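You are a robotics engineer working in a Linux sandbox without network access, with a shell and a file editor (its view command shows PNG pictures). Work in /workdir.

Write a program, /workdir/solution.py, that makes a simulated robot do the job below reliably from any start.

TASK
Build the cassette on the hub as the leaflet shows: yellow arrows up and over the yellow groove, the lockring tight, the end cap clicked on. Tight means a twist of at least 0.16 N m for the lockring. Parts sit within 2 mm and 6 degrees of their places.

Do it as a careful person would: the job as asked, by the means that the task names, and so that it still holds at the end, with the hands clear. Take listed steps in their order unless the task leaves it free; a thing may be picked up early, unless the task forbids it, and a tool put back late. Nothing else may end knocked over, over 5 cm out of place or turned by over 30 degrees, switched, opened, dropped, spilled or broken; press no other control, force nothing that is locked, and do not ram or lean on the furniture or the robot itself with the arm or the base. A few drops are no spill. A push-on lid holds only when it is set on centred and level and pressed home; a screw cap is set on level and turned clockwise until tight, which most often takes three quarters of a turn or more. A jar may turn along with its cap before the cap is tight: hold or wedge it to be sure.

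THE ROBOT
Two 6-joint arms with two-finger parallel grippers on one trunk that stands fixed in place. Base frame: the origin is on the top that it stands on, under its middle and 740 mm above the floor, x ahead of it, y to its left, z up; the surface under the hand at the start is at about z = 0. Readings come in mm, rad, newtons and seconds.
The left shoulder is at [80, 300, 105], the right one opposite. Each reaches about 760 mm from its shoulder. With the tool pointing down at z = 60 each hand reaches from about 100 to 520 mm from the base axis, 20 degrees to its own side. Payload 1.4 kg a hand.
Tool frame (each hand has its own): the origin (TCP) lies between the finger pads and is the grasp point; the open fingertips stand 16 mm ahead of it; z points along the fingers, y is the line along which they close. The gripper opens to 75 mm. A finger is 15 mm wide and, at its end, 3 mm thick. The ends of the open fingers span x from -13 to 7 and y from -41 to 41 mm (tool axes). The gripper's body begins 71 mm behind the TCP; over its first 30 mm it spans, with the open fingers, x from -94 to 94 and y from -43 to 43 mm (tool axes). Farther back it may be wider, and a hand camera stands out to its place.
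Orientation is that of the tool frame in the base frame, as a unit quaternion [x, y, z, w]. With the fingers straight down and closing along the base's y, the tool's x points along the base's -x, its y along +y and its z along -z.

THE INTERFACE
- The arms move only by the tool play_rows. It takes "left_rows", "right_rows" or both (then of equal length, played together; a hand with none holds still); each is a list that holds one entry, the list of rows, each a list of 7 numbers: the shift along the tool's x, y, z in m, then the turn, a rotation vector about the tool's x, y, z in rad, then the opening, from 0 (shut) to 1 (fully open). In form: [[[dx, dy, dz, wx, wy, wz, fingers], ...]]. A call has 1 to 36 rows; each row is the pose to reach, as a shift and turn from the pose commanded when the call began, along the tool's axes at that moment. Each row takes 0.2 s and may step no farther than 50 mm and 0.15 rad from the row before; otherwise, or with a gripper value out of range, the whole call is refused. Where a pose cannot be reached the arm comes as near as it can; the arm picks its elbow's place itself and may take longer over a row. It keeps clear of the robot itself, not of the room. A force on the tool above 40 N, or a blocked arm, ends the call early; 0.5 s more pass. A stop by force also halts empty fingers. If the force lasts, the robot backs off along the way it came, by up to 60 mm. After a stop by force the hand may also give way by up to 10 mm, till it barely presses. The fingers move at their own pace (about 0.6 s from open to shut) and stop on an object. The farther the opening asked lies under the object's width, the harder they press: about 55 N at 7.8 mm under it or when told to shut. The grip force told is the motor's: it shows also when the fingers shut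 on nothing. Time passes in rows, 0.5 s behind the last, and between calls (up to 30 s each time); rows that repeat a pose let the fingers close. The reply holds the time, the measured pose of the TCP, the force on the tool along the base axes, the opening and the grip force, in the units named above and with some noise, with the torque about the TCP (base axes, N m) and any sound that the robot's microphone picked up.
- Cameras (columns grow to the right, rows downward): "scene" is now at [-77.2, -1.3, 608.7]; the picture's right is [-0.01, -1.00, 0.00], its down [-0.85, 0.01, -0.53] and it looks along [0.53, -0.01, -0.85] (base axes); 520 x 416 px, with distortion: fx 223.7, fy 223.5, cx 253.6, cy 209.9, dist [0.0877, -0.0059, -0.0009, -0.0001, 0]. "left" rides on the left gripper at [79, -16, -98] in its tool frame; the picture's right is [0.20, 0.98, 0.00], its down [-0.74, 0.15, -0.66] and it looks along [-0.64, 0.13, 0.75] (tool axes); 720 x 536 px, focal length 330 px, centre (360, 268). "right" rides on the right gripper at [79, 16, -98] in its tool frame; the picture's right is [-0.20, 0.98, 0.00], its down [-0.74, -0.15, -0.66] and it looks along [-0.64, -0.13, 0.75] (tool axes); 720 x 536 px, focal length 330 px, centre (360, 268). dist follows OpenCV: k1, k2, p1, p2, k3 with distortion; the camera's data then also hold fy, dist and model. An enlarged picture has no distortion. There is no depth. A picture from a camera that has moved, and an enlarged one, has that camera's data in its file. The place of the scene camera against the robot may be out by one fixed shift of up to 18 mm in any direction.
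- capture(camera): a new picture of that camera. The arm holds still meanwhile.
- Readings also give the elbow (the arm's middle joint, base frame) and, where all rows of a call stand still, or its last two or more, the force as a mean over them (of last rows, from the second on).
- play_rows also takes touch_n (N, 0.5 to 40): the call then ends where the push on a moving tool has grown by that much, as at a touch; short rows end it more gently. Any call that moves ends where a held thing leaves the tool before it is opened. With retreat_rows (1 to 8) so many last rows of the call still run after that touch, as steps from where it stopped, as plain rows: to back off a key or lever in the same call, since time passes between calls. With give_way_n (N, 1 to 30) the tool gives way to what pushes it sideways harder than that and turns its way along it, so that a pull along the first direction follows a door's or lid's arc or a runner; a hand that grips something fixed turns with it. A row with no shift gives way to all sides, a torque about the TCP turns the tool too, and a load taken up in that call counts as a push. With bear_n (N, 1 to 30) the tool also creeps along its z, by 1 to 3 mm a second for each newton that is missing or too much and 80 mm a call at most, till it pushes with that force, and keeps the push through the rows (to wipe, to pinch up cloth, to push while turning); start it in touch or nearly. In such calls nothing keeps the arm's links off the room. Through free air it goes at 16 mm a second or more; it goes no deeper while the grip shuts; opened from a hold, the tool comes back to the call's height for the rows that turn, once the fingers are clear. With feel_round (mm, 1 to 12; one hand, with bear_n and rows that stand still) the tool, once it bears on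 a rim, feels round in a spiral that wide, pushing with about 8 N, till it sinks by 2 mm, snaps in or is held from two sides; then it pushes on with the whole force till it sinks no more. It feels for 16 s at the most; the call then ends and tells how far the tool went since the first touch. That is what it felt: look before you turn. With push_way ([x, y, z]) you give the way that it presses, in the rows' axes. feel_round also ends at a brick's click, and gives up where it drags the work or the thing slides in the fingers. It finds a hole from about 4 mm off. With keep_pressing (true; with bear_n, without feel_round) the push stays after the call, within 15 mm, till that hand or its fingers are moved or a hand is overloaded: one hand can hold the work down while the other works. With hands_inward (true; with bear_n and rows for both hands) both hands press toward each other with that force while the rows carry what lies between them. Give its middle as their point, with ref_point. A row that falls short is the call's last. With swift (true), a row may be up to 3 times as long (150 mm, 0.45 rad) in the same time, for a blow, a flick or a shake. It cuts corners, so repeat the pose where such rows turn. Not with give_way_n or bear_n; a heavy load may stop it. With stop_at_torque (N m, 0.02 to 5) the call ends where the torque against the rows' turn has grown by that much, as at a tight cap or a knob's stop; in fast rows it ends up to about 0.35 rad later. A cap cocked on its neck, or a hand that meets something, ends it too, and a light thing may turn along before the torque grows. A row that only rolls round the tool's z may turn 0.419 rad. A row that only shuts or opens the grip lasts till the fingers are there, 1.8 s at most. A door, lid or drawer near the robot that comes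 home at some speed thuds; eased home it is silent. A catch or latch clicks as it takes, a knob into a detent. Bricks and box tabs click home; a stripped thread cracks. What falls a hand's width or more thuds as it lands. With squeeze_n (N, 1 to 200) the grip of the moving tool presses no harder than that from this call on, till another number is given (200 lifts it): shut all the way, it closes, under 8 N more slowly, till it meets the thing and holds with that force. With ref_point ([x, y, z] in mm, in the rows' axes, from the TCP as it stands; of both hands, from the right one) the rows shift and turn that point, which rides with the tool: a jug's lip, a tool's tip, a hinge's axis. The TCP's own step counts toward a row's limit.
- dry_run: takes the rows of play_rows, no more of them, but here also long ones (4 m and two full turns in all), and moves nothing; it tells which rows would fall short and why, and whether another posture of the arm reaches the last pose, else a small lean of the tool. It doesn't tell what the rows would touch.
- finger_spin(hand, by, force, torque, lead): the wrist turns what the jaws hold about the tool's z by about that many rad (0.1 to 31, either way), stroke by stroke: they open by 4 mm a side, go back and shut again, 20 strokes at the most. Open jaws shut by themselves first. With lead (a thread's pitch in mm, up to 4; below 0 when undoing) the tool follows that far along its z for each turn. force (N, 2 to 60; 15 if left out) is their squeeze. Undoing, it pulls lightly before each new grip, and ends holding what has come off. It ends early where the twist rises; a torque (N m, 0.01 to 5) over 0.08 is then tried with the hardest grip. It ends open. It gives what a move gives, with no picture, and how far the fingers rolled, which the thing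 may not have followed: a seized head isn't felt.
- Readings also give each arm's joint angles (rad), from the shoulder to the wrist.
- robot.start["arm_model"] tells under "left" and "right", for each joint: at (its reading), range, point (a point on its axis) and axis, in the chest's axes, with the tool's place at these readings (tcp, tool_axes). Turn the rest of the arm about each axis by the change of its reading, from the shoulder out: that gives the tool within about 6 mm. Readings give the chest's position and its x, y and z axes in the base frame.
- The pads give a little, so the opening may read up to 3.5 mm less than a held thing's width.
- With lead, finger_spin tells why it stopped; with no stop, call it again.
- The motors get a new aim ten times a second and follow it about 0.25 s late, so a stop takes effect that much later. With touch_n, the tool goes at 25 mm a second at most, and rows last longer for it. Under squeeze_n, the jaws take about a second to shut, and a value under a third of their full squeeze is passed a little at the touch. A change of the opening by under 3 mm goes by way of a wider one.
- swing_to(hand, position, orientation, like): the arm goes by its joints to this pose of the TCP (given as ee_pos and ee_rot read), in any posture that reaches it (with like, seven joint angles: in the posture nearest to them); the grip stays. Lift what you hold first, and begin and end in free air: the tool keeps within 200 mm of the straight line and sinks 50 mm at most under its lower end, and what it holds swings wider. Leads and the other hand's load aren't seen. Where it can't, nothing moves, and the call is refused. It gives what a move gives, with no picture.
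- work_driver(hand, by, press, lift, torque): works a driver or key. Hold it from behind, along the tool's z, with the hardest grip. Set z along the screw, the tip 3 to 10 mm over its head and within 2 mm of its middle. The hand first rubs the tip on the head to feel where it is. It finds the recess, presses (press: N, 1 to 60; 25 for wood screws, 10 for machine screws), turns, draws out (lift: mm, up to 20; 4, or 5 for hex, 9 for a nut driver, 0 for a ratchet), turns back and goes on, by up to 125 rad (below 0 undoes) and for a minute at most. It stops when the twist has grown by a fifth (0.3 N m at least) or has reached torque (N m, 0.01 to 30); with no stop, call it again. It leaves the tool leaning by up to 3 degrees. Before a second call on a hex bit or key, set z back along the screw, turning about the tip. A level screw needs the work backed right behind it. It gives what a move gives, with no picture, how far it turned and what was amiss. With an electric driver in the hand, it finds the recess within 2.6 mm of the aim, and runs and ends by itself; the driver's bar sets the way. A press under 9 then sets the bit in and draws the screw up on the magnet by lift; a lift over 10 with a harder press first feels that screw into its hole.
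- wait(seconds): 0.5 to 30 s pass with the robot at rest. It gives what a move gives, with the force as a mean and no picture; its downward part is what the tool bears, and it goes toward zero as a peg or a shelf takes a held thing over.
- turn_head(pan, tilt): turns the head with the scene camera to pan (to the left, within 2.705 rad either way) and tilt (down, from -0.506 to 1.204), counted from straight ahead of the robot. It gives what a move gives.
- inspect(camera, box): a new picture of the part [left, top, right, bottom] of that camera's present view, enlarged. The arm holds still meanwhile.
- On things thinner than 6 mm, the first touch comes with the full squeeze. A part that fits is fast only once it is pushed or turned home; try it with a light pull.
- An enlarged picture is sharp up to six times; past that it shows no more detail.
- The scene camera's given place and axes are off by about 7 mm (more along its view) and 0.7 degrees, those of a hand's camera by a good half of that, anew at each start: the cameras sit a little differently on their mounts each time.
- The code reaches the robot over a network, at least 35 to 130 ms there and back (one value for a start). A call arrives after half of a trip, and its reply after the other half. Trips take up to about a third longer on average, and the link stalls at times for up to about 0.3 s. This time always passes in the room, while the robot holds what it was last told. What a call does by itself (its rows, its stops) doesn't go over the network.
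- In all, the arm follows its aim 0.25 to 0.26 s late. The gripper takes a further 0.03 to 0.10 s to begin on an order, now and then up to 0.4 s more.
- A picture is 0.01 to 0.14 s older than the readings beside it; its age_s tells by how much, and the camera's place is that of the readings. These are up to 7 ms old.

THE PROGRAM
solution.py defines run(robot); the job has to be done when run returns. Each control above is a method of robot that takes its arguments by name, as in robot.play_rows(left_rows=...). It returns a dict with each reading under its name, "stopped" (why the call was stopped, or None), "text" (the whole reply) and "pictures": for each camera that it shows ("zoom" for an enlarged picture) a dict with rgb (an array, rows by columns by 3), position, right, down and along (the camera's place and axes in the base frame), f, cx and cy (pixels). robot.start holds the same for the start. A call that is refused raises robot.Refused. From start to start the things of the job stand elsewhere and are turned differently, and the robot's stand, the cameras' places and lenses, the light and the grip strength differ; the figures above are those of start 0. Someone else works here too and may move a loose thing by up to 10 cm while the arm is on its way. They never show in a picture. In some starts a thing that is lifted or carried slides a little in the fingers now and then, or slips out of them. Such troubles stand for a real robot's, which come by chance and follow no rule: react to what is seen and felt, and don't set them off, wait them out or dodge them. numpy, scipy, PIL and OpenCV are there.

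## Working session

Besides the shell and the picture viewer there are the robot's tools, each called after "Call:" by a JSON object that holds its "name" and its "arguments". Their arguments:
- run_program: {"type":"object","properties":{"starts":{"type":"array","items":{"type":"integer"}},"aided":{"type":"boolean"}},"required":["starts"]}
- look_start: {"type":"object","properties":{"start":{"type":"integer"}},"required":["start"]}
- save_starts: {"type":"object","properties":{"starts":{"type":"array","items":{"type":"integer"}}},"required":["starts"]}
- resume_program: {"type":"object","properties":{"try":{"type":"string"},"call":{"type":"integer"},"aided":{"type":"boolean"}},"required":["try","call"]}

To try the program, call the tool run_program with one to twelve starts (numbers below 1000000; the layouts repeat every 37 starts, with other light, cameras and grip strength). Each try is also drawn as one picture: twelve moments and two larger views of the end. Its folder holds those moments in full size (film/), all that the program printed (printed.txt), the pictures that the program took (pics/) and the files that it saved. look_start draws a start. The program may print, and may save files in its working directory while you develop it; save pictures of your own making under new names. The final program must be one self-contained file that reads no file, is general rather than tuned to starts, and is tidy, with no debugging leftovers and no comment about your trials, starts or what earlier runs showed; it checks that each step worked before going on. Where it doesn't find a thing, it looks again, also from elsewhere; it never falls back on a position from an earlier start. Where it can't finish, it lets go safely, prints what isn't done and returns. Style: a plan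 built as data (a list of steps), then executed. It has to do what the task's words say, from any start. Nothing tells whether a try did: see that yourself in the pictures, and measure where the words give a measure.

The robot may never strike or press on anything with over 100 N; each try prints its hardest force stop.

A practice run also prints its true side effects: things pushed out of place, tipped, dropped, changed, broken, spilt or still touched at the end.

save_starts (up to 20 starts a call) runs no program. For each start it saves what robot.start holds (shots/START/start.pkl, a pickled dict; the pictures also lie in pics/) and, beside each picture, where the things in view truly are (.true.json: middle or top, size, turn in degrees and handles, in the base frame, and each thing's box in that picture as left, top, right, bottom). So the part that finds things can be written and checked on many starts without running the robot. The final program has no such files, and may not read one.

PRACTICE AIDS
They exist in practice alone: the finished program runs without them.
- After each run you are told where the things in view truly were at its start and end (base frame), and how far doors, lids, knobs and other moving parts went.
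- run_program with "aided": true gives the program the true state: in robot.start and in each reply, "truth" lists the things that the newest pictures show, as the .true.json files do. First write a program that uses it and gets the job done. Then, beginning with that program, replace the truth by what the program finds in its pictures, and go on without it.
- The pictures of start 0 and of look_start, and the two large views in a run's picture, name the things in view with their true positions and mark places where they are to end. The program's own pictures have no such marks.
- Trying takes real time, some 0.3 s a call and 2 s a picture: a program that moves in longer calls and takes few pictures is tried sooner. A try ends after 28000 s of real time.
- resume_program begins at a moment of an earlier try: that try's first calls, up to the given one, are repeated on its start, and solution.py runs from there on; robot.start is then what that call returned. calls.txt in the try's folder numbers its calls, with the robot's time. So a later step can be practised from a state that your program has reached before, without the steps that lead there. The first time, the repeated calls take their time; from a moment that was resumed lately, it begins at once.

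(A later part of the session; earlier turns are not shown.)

```bash
cd /workdir/src; cat a_math.py b_belief.py c_shapes.py
```

```text
"""Builds a cassette on a hub with two soft, roughly calibrated arms.

One Kalman filter holds the errors of the arms and cameras and the places of all things. Every
picture is matched against the outlines of those things and corrects the filter. The job is the
list PLAN at the end of this file. Lengths are in mm, poses are 4 x 4 matrices in the base frame.
"""
import cv2
import numpy as np
from scipy.sparse.csgraph import dijkstra
from scipy.spatial.transform import Rotation


class Trouble(Exception):
    """A step did not work."""


class Missing(Trouble):
    """A part is not where it was believed to be."""

    def __init__(self, part):
        super().__init__(f"the {part.name} is not where it was")


# ------------------------------------------------------------------------------------ geometry

def frame(position=(0, 0, 0), turn=(0, 0, 0)):
    T = np.eye(4)
    T[:3, :3] = Rotation.from_rotvec(turn).as_matrix()
    T[:3, 3] = position
    return T


def shift(x, y, z):
    T = np.eye(4)
    T[:3, 3] = x, y, z
    return T


def hinge(axis, angle):
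    """Turns about one of the coordinate axes, for an array of angles in rad."""
    i, j = (axis + 1) % 3, (axis + 2) % 3
    T = np.zeros(np.shape(angle) + (4, 4))
    T[..., axis, axis] = T[..., 3, 3] = 1
    T[..., i, i] = T[..., j, j] = np.cos(angle)
    T[..., j, i] = np.sin(angle)
    T[..., i, j] = -np.sin(angle)
    return T


def rx(degrees):
    return hinge(0, np.radians(degrees))


def ry(degrees):
    return hinge(1, np.radians(degrees))


def rz(degrees):
    return hinge(2, np.radians(degrees))


def inv(T):
    return np.linalg.inv(T)


def apply(T, points):
    return np.asarray(points, float) @ np.swapaxes(T[..., :3, :3], -1, -2) + (
        T[:3, 3] if T.ndim == 2 else T[..., None, :3, 3])


def offset(A, B):
    """Shift and rotation vector that lead from pose A to pose B, in the axes of A."""
    D = inv(A) @ B
    return np.r_[D[:3, 3], Rotation.from_matrix(D[:3, :3]).as_rotvec()]


def between(A, B, part):
    d = offset(A, B) * part
    return A @ frame(d[:3], d[3:])


def adjoint(T):
    """Carries a small motion (shift, turn) from the frame T into the frame that T is given in."""
    A = np.zeros((6, 6))
    A[:3, :3] = A[3:, 3:] = T[:3, :3]
    A[:3, 3:] = np.cross(T[:3, 3], T[:3, :3].T).T
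    return A


def norm(v):
    return np.linalg.norm(v, axis=-1)


def distances(these, those):
    squares = (these ** 2).sum(-1)[..., None] + (those ** 2).sum(-1) - 2 * these @ those.T
    return np.sqrt(squares.clip(0))


def unit(v):
    return v / np.maximum(norm(v), 1e-9)[..., None]


def wrap(angle, period=360.0):
    return (angle + period / 2) % period - period / 2


def grid(*axes):
    return np.stack(np.meshgrid(*axes, indexing="ij"), -1).reshape(-1, len(axes)).astype(float)


def spread(mm, degrees):
    """Standard deviations of a pose."""
    return np.r_[np.broadcast_to(mm, 3), np.radians(np.broadcast_to(degrees, 3))]


# ---------------------------------------------------------------------------------- kinematics

JOINTS = [0, 1, 3, 4, 5, 6]
LOW = np.array([-2.583, -1.535, 0.035, -1.535, 0.035, -2.059])
HIGH = np.array([3.019, 2.059, 3.054, 1.535, 3.106, 2.059])
AXES = [2, 1, 1, 1, 2, 0]
REST = np.array([0, 0, np.pi / 2, 0, np.pi / 2, 0])
FLANGE = shift(166.3, 0, -44.05) @ ry(90)
DOWN = ry(180)
MASSES = [(1, 1.2, (0, 0, 132)), (2, 1.0, (125, 0, 50)), (3, 0.45, (60, 0, 0)),
          (4, 0.4, (20, 0, 0)), (5, 0.6, (85, 0, -10))]


def senses(side):
    return np.array([side, 1, 1, 1, -side, side])


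def links(side, q):
    """Frames of the six links and of the tool; side is 1 for the right arm and -1 for the left."""
    steps = [(59.8, -300 * side, 0), (20, 0, 105.1), (0, 0, 264), (245, 0, 60), (74, 0, 0), (0, 0, 0)]
    angles = (np.asarray(q) - REST) * senses(side)
    T, frames = np.eye(4), []
    for j, step in enumerate(steps):
        T = T @ shift(*step) @ hinge(AXES[j], angles[..., j])
        frames.append(T)
    return np.stack(frames + [T @ FLANGE], -3)


def forward(side, q):
    return links(side, q)[..., 6, :, :]


def inverse(side, T):
    """Joint angles for tool poses, and the room that they leave to the limits (negative: none)."""
    wrist = (T @ [-44.05, 0, -166.3, 1])[..., :3] - [59.8, -300 * side, 105.1]
    swing = np.arctan2(wrist[..., 1], wrist[..., 0])
    local = hinge(2, -swing) @ T
    pitch = np.arctan2(-local[..., 2, 2], local[..., 0, 2])
    yaw = np.arccos(np.clip(side * local[..., 1, 2], -1, 1))
    out = norm(wrist[..., :2]) - 20 - 74 * np.cos(pitch)
    up = wrist[..., 2] + 74 * np.sin(pitch)
    upper, lower = 264.0, np.hypot(245, 60)
    cosine = (out ** 2 + up ** 2 - upper ** 2 - lower ** 2) / (2 * upper * lower)
    bend = np.arccos(np.clip(cosine, -1, 1))
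    shoulder = np.arctan2(out, up) - np.arctan2(lower * np.sin(bend), upper + lower * np.cos(bend))
    elbow = bend + np.arctan2(60, 245)
    rest = hinge(2, side * (yaw - np.pi / 2)) @ hinge(1, -pitch) @ local @ ry(-90)
    roll = side * np.arctan2(rest[..., 2, 1], rest[..., 1, 1])
    q = np.stack([side * swing, shoulder, elbow, wrap(pitch - shoulder - elbow + np.pi / 2, 2 * np.pi), yaw, roll], -1)
    room = np.minimum(np.minimum(q - LOW, HIGH - q).min(-1), bend - 0.25)
    return q, np.where(np.abs(cosine) < 1, room, -1.0)


def joint_motions(side, frames):
    """The small motion (shift at the origin, turn) that a unit turn of each joint makes."""
    axes = frames[np.arange(6), :3, AXES] * senses(side)[:, None]
    return np.vstack([np.cross(frames[:6, :3, 3], axes).T, axes.T])


def weight_torques(side, q):
    """Rough torques of the arm's own weight on its joints, in N m."""
    frames = links(side, q)
    motions, torques = joint_motions(side, frames), np.zeros(6)
    for link, mass, centre in MASSES:
        rise = motions[2] + np.cross(motions[3:].T, apply(frames[link], centre))[:, 2]
        torques[:link + 1] -= 0.00981 * mass * rise[:link + 1]
    return torques


# -------------------------------------------------------------------------------------- belief

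class Belief:
    """The joint covariance of all estimates. The estimates themselves are held by the nodes."""

    def __init__(self):
        self.cover = np.zeros((0, 0))
        self.nodes = []

    def enrol(self, node, sigma):
        known = len(self.cover)
        self.cover = np.pad(self.cover, (0, len(sigma)))
        self.cover[known:, known:] = np.diag(np.square(sigma))
        self.nodes.append(node)
        return slice(known, known + len(sigma))

    def nudge(self, step):
        for node in self.nodes:
            node.nudge(step[node.rows])

    def keep(self):
        return self.cover.copy(), [node.value for node in self.nodes]

    def restore(self, kept):
        self.cover = kept[0].copy()
        for node, value in zip(self.nodes, kept[1]):
            node.value = value

    def carry(self, rows, law, noise):
        """Replaces some errors by a linear function of all errors plus fresh noise."""
        self.cover[rows] = law @ self.cover
        self.cover[:, rows] = self.cover @ law.T
        self.cover[rows, rows] += np.diag(np.square(noise))

    def measure(self, law, miss, sigma):
        gain = self.cover @ law.T @ np.linalg.inv(law @ self.cover @ law.T + np.diag(np.square(sigma)))
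        self.nudge(gain @ miss)
        self.cover -= gain @ law @ self.cover


class Node:
    """A frame whose pose in its parent's frame is estimated."""

    def __init__(self, belief, parent, value, sigma):
        self.belief, self.parent, self.value = belief, parent, value
        self.rows = belief.enrol(self, sigma)

    def pose(self):
        return self.parent.pose() @ self.value if self.parent else self.value

    def motion(self):
        """How the frame moves in the base frame with each of the errors."""
        law = self.parent.motion() if self.parent else np.zeros((6, len(self.belief.cover)))
        law[:, self.rows] += adjoint(self.pose())
        return law

    def against(self, other):
        """How the frame moves against another one with each of the errors, in its own axes."""
        return adjoint(inv(self.pose())) @ (self.motion() - other.motion())

    def doubt(self, other):
        law = self.against(other)
        return np.sqrt(np.abs(np.diag(law @ self.belief.cover @ law.T)))

    def nudge(self, step):
        if step.any():
            self.value = self.value @ frame(step[:3], step[3:])

    def attach(self, parent, noise):
        """Lets the frame ride with another one from now on."""
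        self.belief.carry(self.rows, self.against(parent), noise)
        self.parent, self.value = parent, inv(parent.pose()) @ self.pose()

    def loosen(self, noise):
        self.attach(self.parent, noise)

    def put(self, parent, value, sigma):
        self.belief.carry(self.rows, np.zeros((6, len(self.belief.cover))), sigma)
        self.parent, self.value = parent, value


class Joints(Node):
    """The tool frame of an arm. A true joint angle is its reading plus a fixed offset, a sag
    under the arm's weight and a rest that changes as the arm moves."""

    OFFSET = np.radians([1.5, 1.5, 1.5, 2.5, 2.5, 2.5])
    SAG = np.radians([0, 0.15, 0.2, 0.8, 0.8, 0])
    REST = np.radians([0.15, 0.15, 0.15, 0.3, 0.3, 0.3])

    def __init__(self, belief, side, q):
        super().__init__(belief, None, np.zeros(18), np.r_[self.OFFSET, self.SAG, self.REST])
        self.side, self.q, self.load = side, q, weight_torques(side, q)

    def moved_to(self, q):
        fade = np.exp(-norm(q - self.q) / 0.5)
        rows = slice(self.rows.stop - 6, self.rows.stop)
        self.belief.carry(rows, fade * np.eye(len(self.belief.cover))[rows], self.REST * np.sqrt(1 - fade ** 2))
        self.value = np.r_[self.value[:12], fade * self.value[12:]]
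        self.q, self.load = q, weight_torques(self.side, q)

    def true(self):
        return self.q + self.value[:6] + self.value[6:12] * self.load + self.value[12:]

    def reading_for(self, q):
        rest = self.value[12:] * np.exp(-norm(q - self.true()) / 0.5)
        return q - self.value[:6] - self.value[6:12] * weight_torques(self.side, q - self.value[:6]) - rest

    def pose(self):
        return forward(self.side, self.true())

    def motion(self):
        law = np.zeros((6, len(self.belief.cover)))
        turns = joint_motions(self.side, links(self.side, self.true()))
        law[:, self.rows] = np.hstack([turns, turns * self.load, turns])
        return law

    def nudge(self, step):
        self.value = self.value + step


# -------------------------------------------------------------------------------------- shapes

def circle(radius, count, centre=(0, 0)):
    """Points and outward normals of a circle; a negative radius makes a bore."""
    angles = (np.arange(count) + 0.5) * 2 * np.pi / count
    normals = np.c_[np.cos(angles), np.sin(angles)]
    return centre + abs(radius) * normals, np.sign(radius) * normals


def polyline(corners, step):
    """Points and normals along a line that has the material on its left."""
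    corners = np.asarray(corners, float)
    points, normals = [], []
    for a, b in zip(corners, corners[1:]):
        count = max(1, round(norm(b - a) / step))
        points += [a + (b - a) * (k + 0.5) / count for k in range(count)]
        normals += [unit(b - a)[::-1] * [1, -1]] * count
    return np.array(points), np.array(normals)


def rectangle(x, y, step, corner=8.0):
    points, normals = polyline([(-x, -y), (x, -y), (x, y), (-x, y), (-x, -y)], step)
    straight = (np.abs(points) < [x - corner, y - corner]).any(1)
    return points[straight], normals[straight]


def around(line, angles):
    """Copies of a line, turned about the origin."""
    turns = rz(np.asarray(angles))[:, :2, :2]
    return tuple(np.concatenate(part @ np.swapaxes(turns, 1, 2)) for part in line)


def level(points, z):
    return np.c_[points, np.full(len(points), float(z))]


def box(low, high):
    """A box as a list of planes (outward normal, distance)."""
    return np.c_[np.vstack([np.eye(3), -np.eye(3)]), np.r_[high, -np.asarray(low, float)]]


def behind_rings(points, eye, rings):
    """Which points are hidden by upright hollow cylinders (x, y, inner, outer, bottom, top)."""
    x, y, inner, outer, bottom, top = np.asarray(rings, float).T[..., None]
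    way = eye - points
    climb = np.where(np.abs(way[:, 2]) < 1e-6, 1e-6, way[:, 2])
    a, b = (bottom + 0.2 - points[:, 2]) / climb, (top - 0.2 - points[:, 2]) / climb
    first, last = np.maximum(np.minimum(a, b), 0.5 / norm(way)), np.minimum(np.maximum(a, b), 1)
    dx, dy = points[:, 0] - x, points[:, 1] - y
    nearest = np.clip(-(dx * way[:, 0] + dy * way[:, 1]) / (norm(way[:, :2]) ** 2 + 1e-9), first, last)
    radii = [np.hypot(dx + t * way[:, 0], dy + t * way[:, 1]) for t in (nearest, first, last)]
    return ((first < last) & (radii[0] < outer - 0.2) & (np.maximum(*radii[1:]) > inner + 0.2)).any(0)


def behind_planes(points, eye, planes):
    """Which points are hidden by a convex body."""
    outside = points @ planes[:, :3].T - planes[:, 3]
    rate = (eye - points) @ planes[:, :3].T
    cut = -outside / np.where(np.abs(rate) < 1e-9, 1e-9, rate)
    return np.where(rate < 0, cut, 0).max(1).clip(0) < np.where(rate >= 0, cut, 1).min(1).clip(None, 1)


def behind_balls(points, eye, centres, radii):
    way = eye - points
    part = np.clip(((centres[:, None] - points) * way).sum(-1) / norm(way) ** 2, 0, 1)
    return (norm(points + part[..., None] * way - centres[:, None]) < radii[:, None]).any(0)


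class Shape:
    """A thing's upright walls, the rings that it fills and its coloured spots. Its bulk, which the
    arms keep clear of, is a list of blocks: (middle, half size, radius added in x and y)."""

    def __init__(self, slack=(0.06, 0.1)):
        self.walls, self.rings, self.spots, self.bulk, self.screen = [], [], [], [], None
        self.slack = spread(*slack)

    def wall(self, line, bottom, top, foot=True):
        self.walls.append((*line, bottom, top, foot))
        return self

    def tube(self, outer, bottom, top, inner=0.0, centre=(0, 0), foot=True, step=2.5):
        self.rings.append((*centre, inner or -1, outer, bottom, top))
        if inner:
            self.wall(circle(-inner, round(6.3 * inner / step), centre), bottom, top, foot)
        return self.wall(circle(outer, max(10, round(6.3 * outer / step)), centre), bottom, top, foot)

    def block(self, bottom, top, radius=0.0, centre=(0, 0), half=(0, 0)):
        self.bulk.append((*centre, (bottom + top) / 2, *half, (top - bottom) / 2, radius))
        return self

    def spot(self, colour, points, z, wanted=True):
        self.spots.append((colour, level(points, z), wanted))
        return self

    def outline(self, eye):
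        """Points on the edges that face the eye, with their tangents and outward normals."""
        found = []
        for points, normals, bottom, top, foot in self.walls:
            facing = ((eye[:2] - points) * normals).sum(1)
            along = level(normals[:, ::-1] * [-1, 1], 0)
            for z, open_to_eye, wanted in ((top, eye[2] > top, True), (bottom, eye[2] < bottom, foot)):
                seen = wanted & (open_to_eye | (facing > 0))
                found.append(np.hstack([level(points, z), along, level(normals, 0)])[seen])
        for x, y, _, radius, bottom, top in self.rings:
            away = eye[:2] - (x, y)
            if top - bottom > 4.5 and norm(away) > 1.5 * radius:
                half = np.degrees(np.arccos(radius / norm(away)))
                for out in around([unit(away)[None]], [-half, half])[0]:
                    found.append([[*((x, y) + radius * out), z, 0, 0, 1, *out, 0]
                                  for z in np.linspace(bottom + 1.5, top - 1.5, min(6, round((top - bottom) / 2.5)))])
        found = np.vstack(found)
        tall = [ring for ring in self.rings if ring[5] - ring[4] > 4.5]
        if tall:
            found = found[~behind_rings(found[:, :3], eye, tall)]
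        return found[:, :3], found[:, 3:6], found[:, 6:]


class FingerShape(Shape):
    """The edges of the open fingers as the hand's own camera sees them."""

    INNER = [(-8.7, 38.25, 13.6), (-14.3, 37.65, 5.0), (-19.3, 37.85, -0.3), (-27.2, 38.3, -9.4)]
    OUTER = [(5.1, 42.5, 3.0), (5.25, 44.85, -10.8), (5.3, 46.9, -16.9), (5.3, 54.5, -34.6)]

    def __init__(self):
        super().__init__((0.1, 0.05))
        edges = []
        for corners, out in ((np.array(self.INNER), -1), (np.array(self.OUTER), 1)):
            edges += [[*(a + (b - a) * t), *unit(b - a), 0, out, 0]
                      for a, b in zip(corners, corners[1:]) for t in np.linspace(0.1, 0.9, 6)]
        self.edges = np.vstack([edges, np.array(edges) * np.tile([1, -1, 1], 3)])
        self.spots = [("black", self.edges[::2, :3] + k * self.edges[::2, 6:], k < 0) for k in (-1.2, 1.5)]

    def outline(self, eye):
        return self.edges[:, :3], self.edges[:, 3:6], self.edges[:, 6:]


def plate_shape(x, y, colour, slack):
    """A base plate with a screw in each corner."""
    shape = Shape(slack).wall(rectangle(x, y, (x + y) / 20), 0, PLATE, foot=False).block(0, PLATE, half=(x, y))
    for centre in grid([7.7 - x, x - 7.7], [7.7 - y, y - 7.7]):
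        shape.wall(circle(3.25, 10, centre), PLATE, PLATE + 0.3, foot=False)
    shape.spot(colour, rectangle(x - 7, y - 7, (x + y) / 10)[0], PLATE)
    return shape.spot(colour, rectangle(x + 9, y + 9, (x + y) / 10)[0], PLATE, False)


def stand_shape():
    shape = plate_shape(42, 60, "blue", (0.25, 0.15))
    shape.tube(28.6, 91.6, 94.6, foot=False, step=5)
    shape.spot("red", circle(13, 10)[0], 125)
    shape.rings += [(0, 0, -1, 29, 8, 45), (0, 0, -1, 19, 45, 102)]
    return shape.block(0, 30, half=(23, 30)).block(36, 46, 29).block(30, 102, 22).block(88, 96, 29)


def freehub_shape():
    """The splined body and the axle's end; the origin is the middle of the body's top."""
    shape = Shape().tube(9.45, -5, 3.0, foot=False, step=1.5).tube(7.4, 3.0, 11.05, foot=False, step=1.5)
    shape.wall(circle(6.4, 30), 11.05, 12.05, foot=False).wall(circle(-15.0, 54), -5, 0, foot=False)
    ribs = np.array([(14.3, 30.7)] + [(angle - 10.7, angle + 10.7) for angle in range(60, 320, 40)] + [(329.3, 345.7)]) + 180
    shape.wall(arcs(17.1, ribs), -36.2, -0.6, foot=False).tube(20.1, -39.2, -36.2, foot=False, step=3)
    shape.rings.append((0, 0, 15.0, 17.2, -36.2, -0.5))
    shape.block(-39, 0, 17.2).block(0, 12, 7.4)
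    return shape.spot("red", circle(15.5, 24)[0], 0).spot("red", circle(5, 8)[0], 12, False)


def tray_shape():
    shape = plate_shape(131, 135, "grey", (0.25, 0.1))
    for centre in POSTS:
        shape.tube(14.45, 24, 27.7, centre=centre, foot=False, step=4)
        shape.rings.append((*centre, -1, 19.8, PLATE, 24))
        shape.block(0, 24, 19.8, centre)
    return shape


def rack_shape():
    shape = plate_shape(85, 117.6, "grey", (0.25, 0.1))
    for centre in SLOTS.values():
        shape.block(0, 21, centre=centre, half=(7, 35))
    return shape


def leaflet_shape():
    """The origin is the middle of the lower edge; x runs up the sheet."""
    width, height = LEAFLET
    shape = Shape((1, 0.3)).block(-12, 0, centre=(height / 2, 0), half=(height / 2, width / 2))
    shape.screen = box((0, -width / 2, -4), (height, width / 2, -1))
    points, normals = rectangle(height / 2, width / 2, 15)
    shape.wall((points + (height / 2, 0), normals), -1, 0, foot=False)
    for margin in (-7, 12):
        shape.spot("white", rectangle(height / 2 + margin, width / 2 + margin, 25)[0] + (height / 2, 0), 0, margin < 0)
    return shape


def post_shape():
    """The pole that carries the head; it leans back."""
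    return Shape().block(0, 110, 48).block(110, 250, 32, (-12, 0)).block(250, 450, 45, (-50, 0)).block(450, 700, 65, (-85, 0))


def neighbours_shape():
    """The room that the work places on either side take up, from the foot of the hub."""
    shape = Shape().block(0, 55, centre=(150, 790), half=(290, 400)).block(0, 140, centre=(280, 790), half=(220, 400))
    shape.block(0, 135, centre=(200, -945), half=(290, 400))
    return shape.block(0, 330, centre=(370, 830), half=(220, 400)).block(0, 330, centre=(400, -1005), half=(220, 400))


def polar(radius, degrees):
    return radius * np.stack([np.cos(np.radians(degrees)), np.sin(np.radians(degrees))], -1)


def arcs(radius, spans, step=6.0):
    """Points and normals on arcs of a circle; a negative radius makes a bore."""
    angles = np.concatenate([np.linspace(a + 2, b - 2, max(2, round((b - a) / step))) for a, b in spans])
    return polar(abs(radius), angles), polar(np.sign(radius), angles)


def flanks(radius, spans):
    """The radial sides of splines."""
    angles = np.ravel(spans)
    return polar(radius, angles), polar(1, angles + np.tile([-90, 90], len(spans)))


def ring_shape(radius, height, teeth=0, entry=-0.5, colour=None):
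    """A part that goes on the hub. The origin is the middle of its underside, which first meets
    the hub at the height entry."""
    shape = Shape().block(0, height, radius)
    shape.radius, shape.height, shape.teeth, shape.entry, shape.colour = radius, height, teeth, entry, colour
    return shape


def sprocket_shape(teeth, collar=0.0):
    """The x axis runs through the yellow arrow."""
    pitch, half, top = 6.35 / np.sin(np.pi / teeth), 180 / teeth, collar + SHEET
    seat = (pitch, 0) - polar(4.15, np.array([60, 30, 0]))
    corner = seat[0] + np.arange(2, 6, 0.01)[:, None] * polar(1, -30)
    flank = apply(rz(half), level(np.vstack([corner[np.abs(norm(corner) - pitch - 2).argmin()], seat]), 0))[:, :2]
    tooth = polyline(np.vstack([flank[::-1] * [1, -1], flank]), 2.2)
    tabs = np.array([(-12.5, 12.5)] + [(angle - 7.5, angle + 7.5) for angle in range(40, 360, 40)])
    gaps = np.c_[tabs[:, 1], np.r_[tabs[1:, 0], 347.5]]
    shape = ring_shape(pitch + 2, top, teeth).wall(around(tooth, 2 * half * np.arange(teeth)), collar, top)
    for line in (arcs(-16.45, tabs), arcs(-17.75, gaps), flanks(17.1, tabs)):
        shape.wall(line, 0, top, foot=False)
    shape.rings.append((0, 0, 16.4, pitch + 1.5, collar, top))
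    return shape.spot("yellow", grid([19.8, 20.5] if teeth < 14 else [21, 22.5], [-0.6, 0, 0.6]), top + 0.05)


def spacer_shape():
    return ring_shape(21.3, SPACER).tube(21.3, 0, SPACER, inner=17.65, step=2)


def lockring_shape():
    shape = ring_shape(20, 12, entry=0, colour="purple").wall(circle(19.4, 60), 11, 12, foot=False).wall(circle(19.9, 40), 5, 5.1)
    shape.wall(circle(-11.5, 36), 0, 12).wall(circle(14.5, 40), 0, 1)
    shape.rings += [(0, 0, 11.5, 19.6, 5, 12), (0, 0, 11.5, 14.5, 0, 5)]
    return shape.spot("purple", circle(15.5, 24)[0], 12).spot("purple", circle(26, 24)[0], 11, False)


def cap_shape():
    shape = ring_shape(9.5, 16, entry=12, colour="yellow").tube(9.45, 0, 16, step=1.3).wall(circle(-6.1, 30), 16, 16)
    shape.wall(circle(-7.7, 30), 0, 0)
    return shape.spot("yellow", circle(7.8, 20)[0], 16).spot("yellow", circle(15, 20)[0], 15, False)


PLATE, SHEET, SPACER, TOP = 7.7, 1.6, 2.35, 141.2
POSTS = [(x, y) for x in (-96, -24, 48) for y in (105, 35, -35, -105) if (x, y) != (48, 35)]
SLOTS = {25: (55, 57.5), 23: (55, -57.5), 21: (0, -57.5), 19: (-55, 57.5), 17: (0, 57.5), 15: (-55, -57.5)}
LEAFLET, LEAN = (426, 305), 31
```

```bash
cd /workdir/src; cat d_vision.py e_arm.py
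```

```text
# -------------------------------------------------------------------------------------- vision

def ramp(value, low, high):
    return np.clip((value - low) / (high - low), 0, 1).astype(np.float32)


def balance(rgb):
    """Gains that give the table's wood its usual colour, to take out a camera's colour cast."""
    pixels = cv2.blur(np.asarray(rgb), (5, 5)).reshape(-1, 3)[::7] + 4.0
    tint = -np.diff(np.log(pixels))
    warm = (tint.sum(1) > 0.42) & (pixels[:, 0] > 90)
    if warm.sum() < 100:
        return np.ones(3, np.float32)
    counts, *bins = np.histogram2d(*tint[warm].T, bins=40, range=[(-0.2, 1.0)] * 2)
    peak = np.unravel_index(cv2.GaussianBlur(counts, (0, 0), 1.5).argmax(), counts.shape)
    wood = warm & (norm(tint - [bins[0][peak[0]], bins[1][peak[1]]]) < 0.1)
    return ((200, 158, 100) / np.median(pixels[wood], 0)).astype(np.float32)


class Picture:
    """A picture without distortion, taken by the camera of a node."""

    WAYS = 6

    def __init__(self, data, camera):
        self.camera, self.rgb = camera, np.asarray(data["rgb"])
        self.focal, self.centre = float(data["f"]), np.array([data["cx"], data["cy"]], float)
        self.size = np.array(self.rgb.shape[1::-1])
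        self.tone = cv2.GaussianBlur(np.sqrt(self.rgb.astype(np.float32) + 4), (0, 0), 0.9)
        dx, dy = (cv2.Sobel(self.tone, cv2.CV_32F, *way, scale=1 / 8) for way in ((1, 0), (0, 1)))
        xx, xy, yy = (dx * dx).sum(2), (dx * dy).sum(2), (dy * dy).sum(2)
        self.grain = float(np.sqrt(np.percentile(xx[::4, ::4], 40))) + 0.015
        angles = np.arange(self.WAYS) * np.pi / self.WAYS
        across = [np.sqrt(np.abs(c * c * xx + 2 * c * s * xy + s * s * yy))
                  for c, s in zip(np.cos(angles).tolist(), np.sin(angles).tolist())]
        self.edges = []
        for k in range(self.WAYS):
            clear = np.maximum(across[k] - 1.5 * across[k - self.WAYS // 2] - 2 * self.grain, 0)
            self.edges.append(clear / (clear + 0.2))
        self.maps = {}

    def colour(self, name):
        if name not in self.maps:
            r, g, b = np.log(cv2.GaussianBlur(self.rgb * self.camera.gains, (0, 0), 0.8) + 8).transpose(2, 0, 1)
            self.maps[name] = {
                "red": lambda: ramp(r - np.maximum(g, b), 0.45, 0.8),
                "blue": lambda: ramp(b - r, 0.3, 0.55) * ramp(g - r, 0, 0.15),
                "purple": lambda: ramp(np.minimum(r, b) - g, 0.15, 0.4),
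                "yellow": lambda: np.maximum(ramp(g - b, 0.7, 1.0) * ramp(r - g, 0.75, 0.55),
                                             ramp(self.rgb[..., 1], 235, 245) * ramp(self.rgb[..., 2], 205, 190)),
                "grey": lambda: ramp(r - b, 0.4, 0.2) * ramp(g, 5.2, 4.9),
                "white": lambda: ramp(r - b, 0.45, 0.3) * ramp(g, 4.9, 5.15),
                "black": lambda: ramp(g, 4.9, 3.4),
            }[name]()
        return self.maps[name]

    def pixels(self, points):
        """Image places of points that are given in the camera's frame."""
        return points[..., :2] / np.maximum(points[..., 2:], 1) * self.focal + self.centre

    def project(self, points):
        return self.pixels(apply(inv(self.camera.pose()), points))

    def ground(self, pixel, z):
        """Where the line of sight through a pixel meets a level."""
        eye = self.camera.pose()
        way = eye[:3, :3] @ np.r_[(pixel - self.centre) / self.focal, 1]
        return eye[:3, 3] + way * (z - eye[2, 3]) / way[2]

    def inside(self, pixels, border=4):
        return ((pixels > border) & (pixels < self.size - border)).all(-1)

    def sample(self, image, pixels):
        at = np.clip(pixels, 0, self.size - 1).astype(int)
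        return image[at[..., 1], at[..., 0]]

    def flow(self, view, points):
        """How the pixels of a thing's points move with a small motion of the thing."""
        seen = apply(view, points)
        depth = np.maximum(seen[:, 2], 1)[:, None, None]
        lens = np.concatenate([np.tile(np.eye(2), (len(seen), 1, 1)), -seen[:, :2, None] / depth], 2)
        shifts = self.focal / depth * lens @ view[:3, :3]
        return np.concatenate([shifts, np.cross(points[:, None], shifts)], 2)

    def match(self, pixels, normals, scale):
        """How far along its normal the likeliest edge lies from each pixel, and its weight."""
        steps = np.arange(-2.5 * scale - 2, 2.5 * scale + 2.01, 0.5)
        line = pixels[:, None] + steps[:, None] * normals[:, None] - 0.5
        tone = sum(cv2.remap(self.tone, (line + k * (normals[:, ::-1] * [-1, 1])[:, None]).astype(np.float32),
                             None, cv2.INTER_LINEAR, borderMode=cv2.BORDER_REPLICATE) for k in (-1.5, 0, 1.5)) / 3
        slope = norm(tone[:, 2:] - tone[:, :-2])
        before, here, after = slope[:, :-2], slope[:, 1:-1], slope[:, 2:]
        places = steps[2:-2] + 0.25 * np.clip((before - after) / np.minimum(before - 2 * here + after, -1e-6), -2, 2)
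        strength = np.where((here > before) & (here >= after), np.maximum(here - 2 * self.grain, 0), 0)
        best = np.arange(len(pixels)), (strength * np.exp(-0.5 * (places / scale) ** 2)).argmax(1)
        miss, strength = places[best], strength[best]
        return miss, strength / (strength + 0.15) / (1 + (miss / scale) ** 2) ** 2


class Thing(Node):
    lost = False

    def __init__(self, belief, name, shape, parent, value, sigma):
        super().__init__(belief, parent, value, sigma)
        self.name, self.shape = name, shape


class Sight:
    """The visible edges of one thing in one picture."""

    def __init__(self, picture, thing, hidden):
        self.picture, self.thing = picture, thing
        self.slip = np.zeros(6)
        view, pose = self.view(), thing.pose()
        eye = picture.camera.pose()[:3, 3]

        def visible(points):
            seen = apply(view, points)
            return picture.inside(picture.pixels(seen)) & (seen[:, 2] > 20) & ~hidden(apply(pose, points), eye, thing)

        points, tangents, outward = thing.shape.outline(inv(view)[:3, 3])
        keep = visible(points)
        self.points = points[keep]
        shifts = picture.flow(view, self.points)[..., :3]
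        normals = unit(np.einsum("nij,nj->ni", shifts, tangents[keep]))[:, ::-1] * [1, -1]
        self.normals = normals * np.sign(np.einsum("ni,nij,nj->n", normals, shifts, outward[keep]) + 1e-9)[:, None]
        self.spots = [(colour, spots[visible(spots)], wanted) for colour, spots, wanted in thing.shape.spots]

    def view(self):
        return inv(self.picture.camera.pose()) @ self.thing.pose() @ frame(self.slip[:3], self.slip[3:])

    def evidence(self, scale):
        """Normal equations for the thing's pose against the camera. Edges may all look a little
        too wide, and each picture may be off as a whole by the slack of the thing's shape."""
        view = self.view()
        miss, weight = self.picture.match(self.picture.pixels(apply(view, self.points)), self.normals, scale)
        self.quality = float(weight.mean())
        law = np.c_[np.einsum("ni,nij->nj", self.normals, self.picture.flow(view, self.points)), np.ones(len(miss))]
        weight = weight / scale ** 2
        H, b = law.T @ (law * weight[:, None]), law.T @ (weight * miss)
        share = H[:6, 6] / (H[6, 6] + 1 / 0.4 ** 2)
        H, b = H[:6, :6] - np.outer(share, H[6, :6]), b[:6] - share * b[6]
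        damp = np.linalg.inv(np.eye(6) + H * self.thing.shape.slack ** 2)
        return damp @ H, damp @ (b + H @ self.slip)


def search(belief, sights, random):
    """Looks for the best match of edges and colours among all likely errors, coarse to fine."""
    laws = np.vstack([sight.thing.against(sight.picture.camera) for sight in sights])
    values, vectors = np.linalg.eigh(laws @ belief.cover @ laws.T)
    kept = values > 1e-12
    root, lift = vectors[:, kept] * np.sqrt(values[kept]), belief.cover @ laws.T @ (vectors[:, kept] / np.sqrt(values[kept]))
    groups, across = [], []
    for k, sight in enumerate(sights):
        picture, view = sight.picture, sight.view()
        some = random.permutation(len(sight.points))[:150]
        normals = sight.normals[some]
        ways = np.round(np.arctan2(normals[:, 1], normals[:, 0]) / np.pi * picture.WAYS).astype(int) % picture.WAYS
        sets = [(way, sight.points[some][ways == way], 1.0) for way in range(picture.WAYS)]
        for key, points, sign in sets + [(colour, spots, 1.0 if wanted else -1.0) for colour, spots, wanted in sight.spots]:
            if len(points):
                flow = picture.flow(view, points) @ root[6 * k:6 * k + 6]
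                groups.append((picture, key, picture.pixels(apply(view, points)), flow, sign))
        across.append(np.einsum("ni,nij->nj", normals, picture.flow(view, sight.points[some]) @ root[6 * k:6 * k + 6]))
    across = np.vstack(across)
    _, reach, axes = np.linalg.svd(across / np.sqrt(len(across)), full_matrices=False)
    if reach[0] < 1.5:
        return np.zeros(len(lift))
    axes, reach = axes[reach > 0.4], reach[reach > 0.4]
    groups = [(*group[:3], (group[3] @ axes.T).astype(np.float32), group[4]) for group in groups]
    tries = random.normal(size=(3000, len(reach))) * random.uniform(0.5, 1.6, (3000, 1))
    for scale in np.geomspace(max(reach[0] / 2.5, 2), 1.5, max(2, round(np.log2(reach[0])))):
        maps, width = {}, (2 * round(scale / 2) + 1,) * 2
        for picture, key, *_ in groups:
            if (picture, key) not in maps:
                image = picture.colour(key) if isinstance(key, str) else cv2.dilate(picture.edges[key], np.ones(width))
                maps[picture, key] = cv2.blur(cv2.blur(image, width), width)
        for _ in range(3):
            score = -0.5 * norm(tries) ** 2
            for picture, key, pixels, flow, sign in groups:
                moved = pixels + (tries.astype(np.float32) @ flow.reshape(-1, len(reach)).T).reshape(len(tries), -1, 2)
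                score += 0.7 * sign * picture.sample(maps[picture, key], moved).sum(1)
            best = tries[np.argsort(-score)[:40]]
            jitter = random.normal(size=(760, len(reach))) * np.minimum(0.6, scale / reach) * random.uniform(0.2, 1, (760, 1))
            tries = np.vstack([best, np.tile(best, (19, 1)) + jitter])
    return lift @ axes.T @ best[0]


def refine(belief, pictures, things, hidden, random):
    """Corrects the belief with what the pictures show of the things. Returns for each thing the
    share of its edges that were found."""
    def sights():
        found = [Sight(picture, thing, hidden) for picture in pictures for thing in things]
        return [sight for sight in found if len(sight.points) >= 12]

    seen = sights()
    if not seen:
        return {thing: 0.0 for thing in things}
    total = search(belief, seen, random)
    belief.nudge(total)
    seen, same = sights() or seen, np.eye(len(total))
    laws = [sight.thing.against(sight.picture.camera) for sight in seen]
    for scale in (3.0, 3.0, 2.2, 2.2, 1.6, 1.3, 1.3, 1.3):
        equations = [sight.evidence(scale) for sight in seen]
        H = sum(law.T @ part @ law for law, (part, _) in zip(laws, equations))
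        b = sum(law.T @ part for law, (_, part) in zip(laws, equations))
        cover = np.linalg.solve(same + belief.cover @ H, belief.cover)
        step = cover @ (b + H @ total) - total
        for sight, law, (H, b) in zip(seen, laws, equations):
            sight.slip = sight.thing.shape.slack ** 2 * (b - H @ law @ step)
        belief.nudge(step)
        total = total + step
    belief.cover = (cover + cover.T) / 2
    return {thing: max([sight.quality for sight in seen if sight.thing is thing], default=0.0) for thing in things}


# ---------------------------------------------------------------------------------------- arms

FULL_OPENING, SLIT, CAMERA_BALL = 75.0, 8.0, 18.5
STIFFNESS = np.array([80.0, 80.0, 80.0, 10.0, 10.0, 10.0])
LINK_BALLS = np.array(
    [(0, 0, 0, 35, 50), (0, 20, 0, 105, 48), (1, 0, 0, 264, 48), (2, 245, 0, 60, 42), (3, 30, 0, 25, 36),
     (3, 74, 0, 50, 38), (4, 0, 0, 0, 36), (4, 30, 0, 0, 32), (6, -44, 0, -112, 31)]
    + [(1, 0, 0, z, 38) for z in (55, 105, 155, 205)] + [(2, x, 0, 58, 36) for x in (15, 60, 105, 150, 195)]
    + [(6, x, y, -82, 19) for x in (-14, -44, -74) for y in (-28, 0, 28)])
FINGER_BALLS = np.array(
    [(1, 1.5, 13, 3), (-4, 1.5, 13, 3), (0, 2, 6, 4), (-8, 2, 6, 4), (-1, 3, -4, 5), (-15, 3, -4, 5), (-3, 6, -17, 7),
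     (-22, 6, -17, 7), (-6, 9, -35, 10), (-32, 9, -35, 10), (-10, 14, -56, 14), (-48, 14, -56, 14)])


def pose_of(position, quaternion):
    return frame(position, Rotation.from_quat(quaternion).as_rotvec())


def camera_pose(data):
    T = frame(data["position"])
    T[:3, :3] = Rotation.from_matrix(np.c_[data["right"], data["down"], data["along"]]).as_matrix()
    return T


class Camera(Node):
    def __init__(self, belief, name, parent, value, sigma, data):
        super().__init__(belief, parent, value, sigma)
        self.name, self.gains = name, balance(data["rgb"])
        self.focal, self.centre = float(data["f"]), np.array([data["cx"], data["cy"]], float)
        self.size = np.array(np.shape(data["rgb"])[1::-1])
        self.barrel = float(data["dist"][0]) if "dist" in data else 0.0

    def shows(self, point):
        seen = apply(inv(self.pose()), point)
        return seen[2] > 40 and (np.abs(seen[:2]) / seen[2] * self.focal < self.size / 2 - 25).all()

    def box(self, point, radius):
        """The part of the view that shows a ball."""
        seen = apply(inv(self.pose()), point)
        way = seen[:2] / max(seen[2], 1)
        half = np.clip(self.focal * radius / max(seen[2], 1) * np.sqrt(1 + way @ way) / self.size[1], 1 / 12, 0.5) * self.size
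        middle = np.clip(self.centre + self.focal * way * (1 + self.barrel * (way @ way)), half, self.size - half)
        return [float(edge) for edge in (*(middle - half), *(middle + half))]


class Arm:
    """One arm. Goals are true poses; the commands lead them by what the soft joints lag."""

    def __init__(self, cell, name, side):
        self.cell, self.name, self.side = cell, name, side
        start = cell.robot.start
        read = pose_of(start[name + "_ee_pos"], start[name + "_ee_rot"])
        self.tool = Joints(cell.belief, side, inverse(side, read)[0])
        data = start["pictures"][name]
        self.camera = Camera(cell.belief, name, self.tool, inv(read) @ camera_pose(data), spread((2.5, 2.5, 5), 0.35), data)
        self.fingers = Thing(cell.belief, name + " fingers", FingerShape(), self.tool, np.eye(4), spread(0, 0))
        self.aim, self.aim_known, self.held = self.tool.q, False, None
        self.note(start, True)
        self.opening = min(self.width, FULL_OPENING)

    def note(self, reply, moved):
        read = pose_of(reply[self.name + "_ee_pos"], reply[self.name + "_ee_rot"])
        change = offset(forward(self.side, self.tool.q), read)
        if moved or norm(change[:3]) > 0.3 or norm(change[3:]) > 0.004:
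            self.tool.moved_to(inverse(self.side, read)[0])
        self.width, self.grip = reply[self.name + "_width"], reply[self.name + "_gripper_force"]
        self.force, self.torque = (np.array(reply[self.name + key]) for key in ("_contact_force", "_wrist_torque"))

    def pose(self):
        return self.tool.pose()

    def solve(self, poses):
        """True joint angles for tool poses, and the room that the motors keep to their limits."""
        q, room = inverse(self.side, poses)
        read = q - (self.tool.true() - self.tool.q)
        return q, np.minimum(room + 0.04, np.minimum(read - LOW, HIGH - read).min(-1))

    def balls(self, q, width=None, loaded=True):
        """Centres and radii of balls that stand for the arm and what it holds."""
        width = self.width if width is None else width
        x, y, z = self.camera.value[:3, 3]
        extra = [(x, y, z, CAMERA_BALL), (x - 30, y, z - 5, 8), (x - 55, y, z - 10, 8)]
        extra += [(x, sense * (y + width / 2), z, radius) for x, y, z, radius in FINGER_BALLS for sense in (-1, 1)]
        if self.held and loaded:
            shape = self.held.shape
            rim = apply(self.held.value, level(circle(shape.radius - 2, 12)[0], shape.height / 2))
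            extra += [(*point, max(2, shape.height / 2)) for point in rim]
        balls = np.vstack([LINK_BALLS, np.c_[np.full(len(extra), 6), extra]])
        frames = links(self.side, q)[..., balls[:, 0].astype(int), :3, :]
        return (frames[..., :3] @ balls[:, 1:4, None])[..., 0] + frames[..., 3], balls[:, 4], balls[:, 0]

    def hand_balls(self, width):
        """The balls of the empty hand, in the tool's frame."""
        centres, radii, link = self.balls(self.tool.q, width, False)
        return apply(inv(forward(self.side, self.tool.q)), centres[link == 6]), radii[link == 6]

    def hides(self, points, eye, q=None):
        """Which points the arm hides from an eye."""
        q = self.tool.true() if q is None else q
        tool, (centres, radii, _) = inv(forward(self.side, q)), self.balls(q)
        bulky = (radii > 30) | (radii == CAMERA_BALL) & (norm(centres - eye) > 5)
        hidden = behind_balls(points, eye, centres[bulky], radii[bulky])
        points, eye, gap = apply(tool, points), apply(tool, eye), self.width / 2
        for sense in (-1, 1):
            finger = np.array([(0, -sense, 0, 0.3 - gap), (1, 0, 0, 6.5), (0, 0, 1, 17.5), (0, 0, -1, 72),
                               (-1, 0, 0.78, 20.5), (0, sense, 0.42, gap + 9.5)])
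            hidden |= behind_planes(points, eye, finger)
        return hidden | behind_planes(points, eye, box((-90, -gap - 38, -92), (7, gap + 38, -58)))

    def call(self, control, **arguments):
        reply = getattr(self.cell.robot, control)(**arguments)
        for arm in self.cell.arms:
            arm.note(reply, arm is self)
        return reply

    def resume(self):
        """Makes the commanded pose known again by commanding one."""
        q = np.clip(self.tool.q, LOW + 0.01, HIGH - 0.01)
        T = forward(self.side, q)
        self.call("swing_to", hand=self.name, position=T[:3, 3].tolist(), like=np.insert(q, 2, 0).tolist(),
                  orientation=Rotation.from_matrix(T[:3, :3]).as_quat().tolist())
        self.aim, self.aim_known = q, True

    def play(self, aims, opening=None, **options):
        """Commands a list of joint angles, one a row. Returns the last reply."""
        self.opening = self.opening if opening is None else float(np.clip(opening, 0, FULL_OPENING))
        aims = np.clip(aims, LOW + 0.004, HIGH - 0.004)
        for first in range(0, len(aims), 36):
            begin = forward(self.side, self.aim)
            rows = [[*(offset(begin, T) * np.repeat([0.001, 1], 3)).tolist(), self.opening / FULL_OPENING]
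                    for T in forward(self.side, aims[first:first + 36])]
            reply = self.call("play_rows", **{self.name + "_rows": [rows]}, **options)
            self.aim, self.heard = aims[first:first + 36][-1], reply["text"]
            if reply["stopped"] or "out of reach" in reply["text"]:
                self.aim, self.aim_known = self.tool.q, False
                break
        return reply

    def ramp(self, start, end, step):
        """Joint angles for rows from one posture to another, eased at both ends."""
        T = forward(self.side, np.linspace(start, end, 21))
        moves = np.array([offset(a, b) for a, b in zip(T, T[1:])]) * 20
        count = max(norm(moves[:, :3]).max() / step, norm(moves[:, 3:]).max() / 0.135, np.abs(end - start).max() / 0.2)
        speeds = np.r_[0.4, np.ones(int(np.ceil(count))), 0.5, 0.2] if count > 1 else np.ones(1)
        return start + (end - start) * (np.cumsum(speeds) / speeds.sum())[:, None]

    def follow(self, postures, opening=None):
        """Goes through true postures in free air."""
        if not self.aim_known:
            self.resume()
        stops = [self.aim] + [self.tool.reading_for(q) for q in postures]
        reply = self.play(np.vstack([self.ramp(a, b, 42) for a, b in zip(stops, stops[1:])]), opening)
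        return self.aim_known and not reply["stopped"]

    def travel(self, goal, opening=None, ignore=()):
        """Goes to a posture or a tool pose on a way that is clear."""
        q = goal if goal.ndim == 1 else inverse(self.side, goal)[0]
        width = max(self.width, 0 if opening is None else opening)
        for _ in range(3):
            if self.follow(self.cell.route(self, q, width, ignore), opening):
                return
        raise Trouble(f"the {self.name} arm was stopped on its way")

    def aims_for(self, poses, gain=1.0):
        """Commands for true poses near the present one, keeping the present lead."""
        q, room = self.solve(np.array(poses))
        if room.min() < -0.01:
            raise Trouble(f"the {self.name} arm does not reach far enough")
        return self.aim + gain * (np.array([self.tool.reading_for(one) for one in q]) - self.tool.q)

    def glide(self, goal, step=10.0, opening=None, **options):
        """Moves the tool on a straight line."""
        here = self.pose()
        way = offset(here, goal)
        count = int(max(1, np.ceil(norm(way[:3]) / step), np.ceil(norm(way[3:]) / 0.1)))
        return self.play(self.aims_for([between(here, goal, (k + 1) / count) for k in range(count)]), opening, **options)

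    def lean(self, forces, point):
        """By how much the commands must lead the soft joints to push a point with these forces."""
        motions = joint_motions(self.side, links(self.side, self.tool.true()))
        levers = (motions[:3] + np.cross(motions[3:].T, point).T) / 1000
        return np.asarray(forces) @ levers / STIFFNESS

    def settle(self, goal, mm=0.5, degrees=0.5, point=np.eye(4), tries=6):
        """Corrects the command until a frame that rides with the tool has come to its goal."""
        for _ in range(tries):
            miss = offset(self.pose() @ point, goal)
            if norm(miss[:3]) < mm and np.degrees(norm(miss[3:])) < degrees:
                return True
            self.play(self.aims_for([goal @ inv(point)], 0.65))
        return False

    def fingers_to(self, opening, **options):
        return self.play([self.aim] * 2, opening, **options)
```

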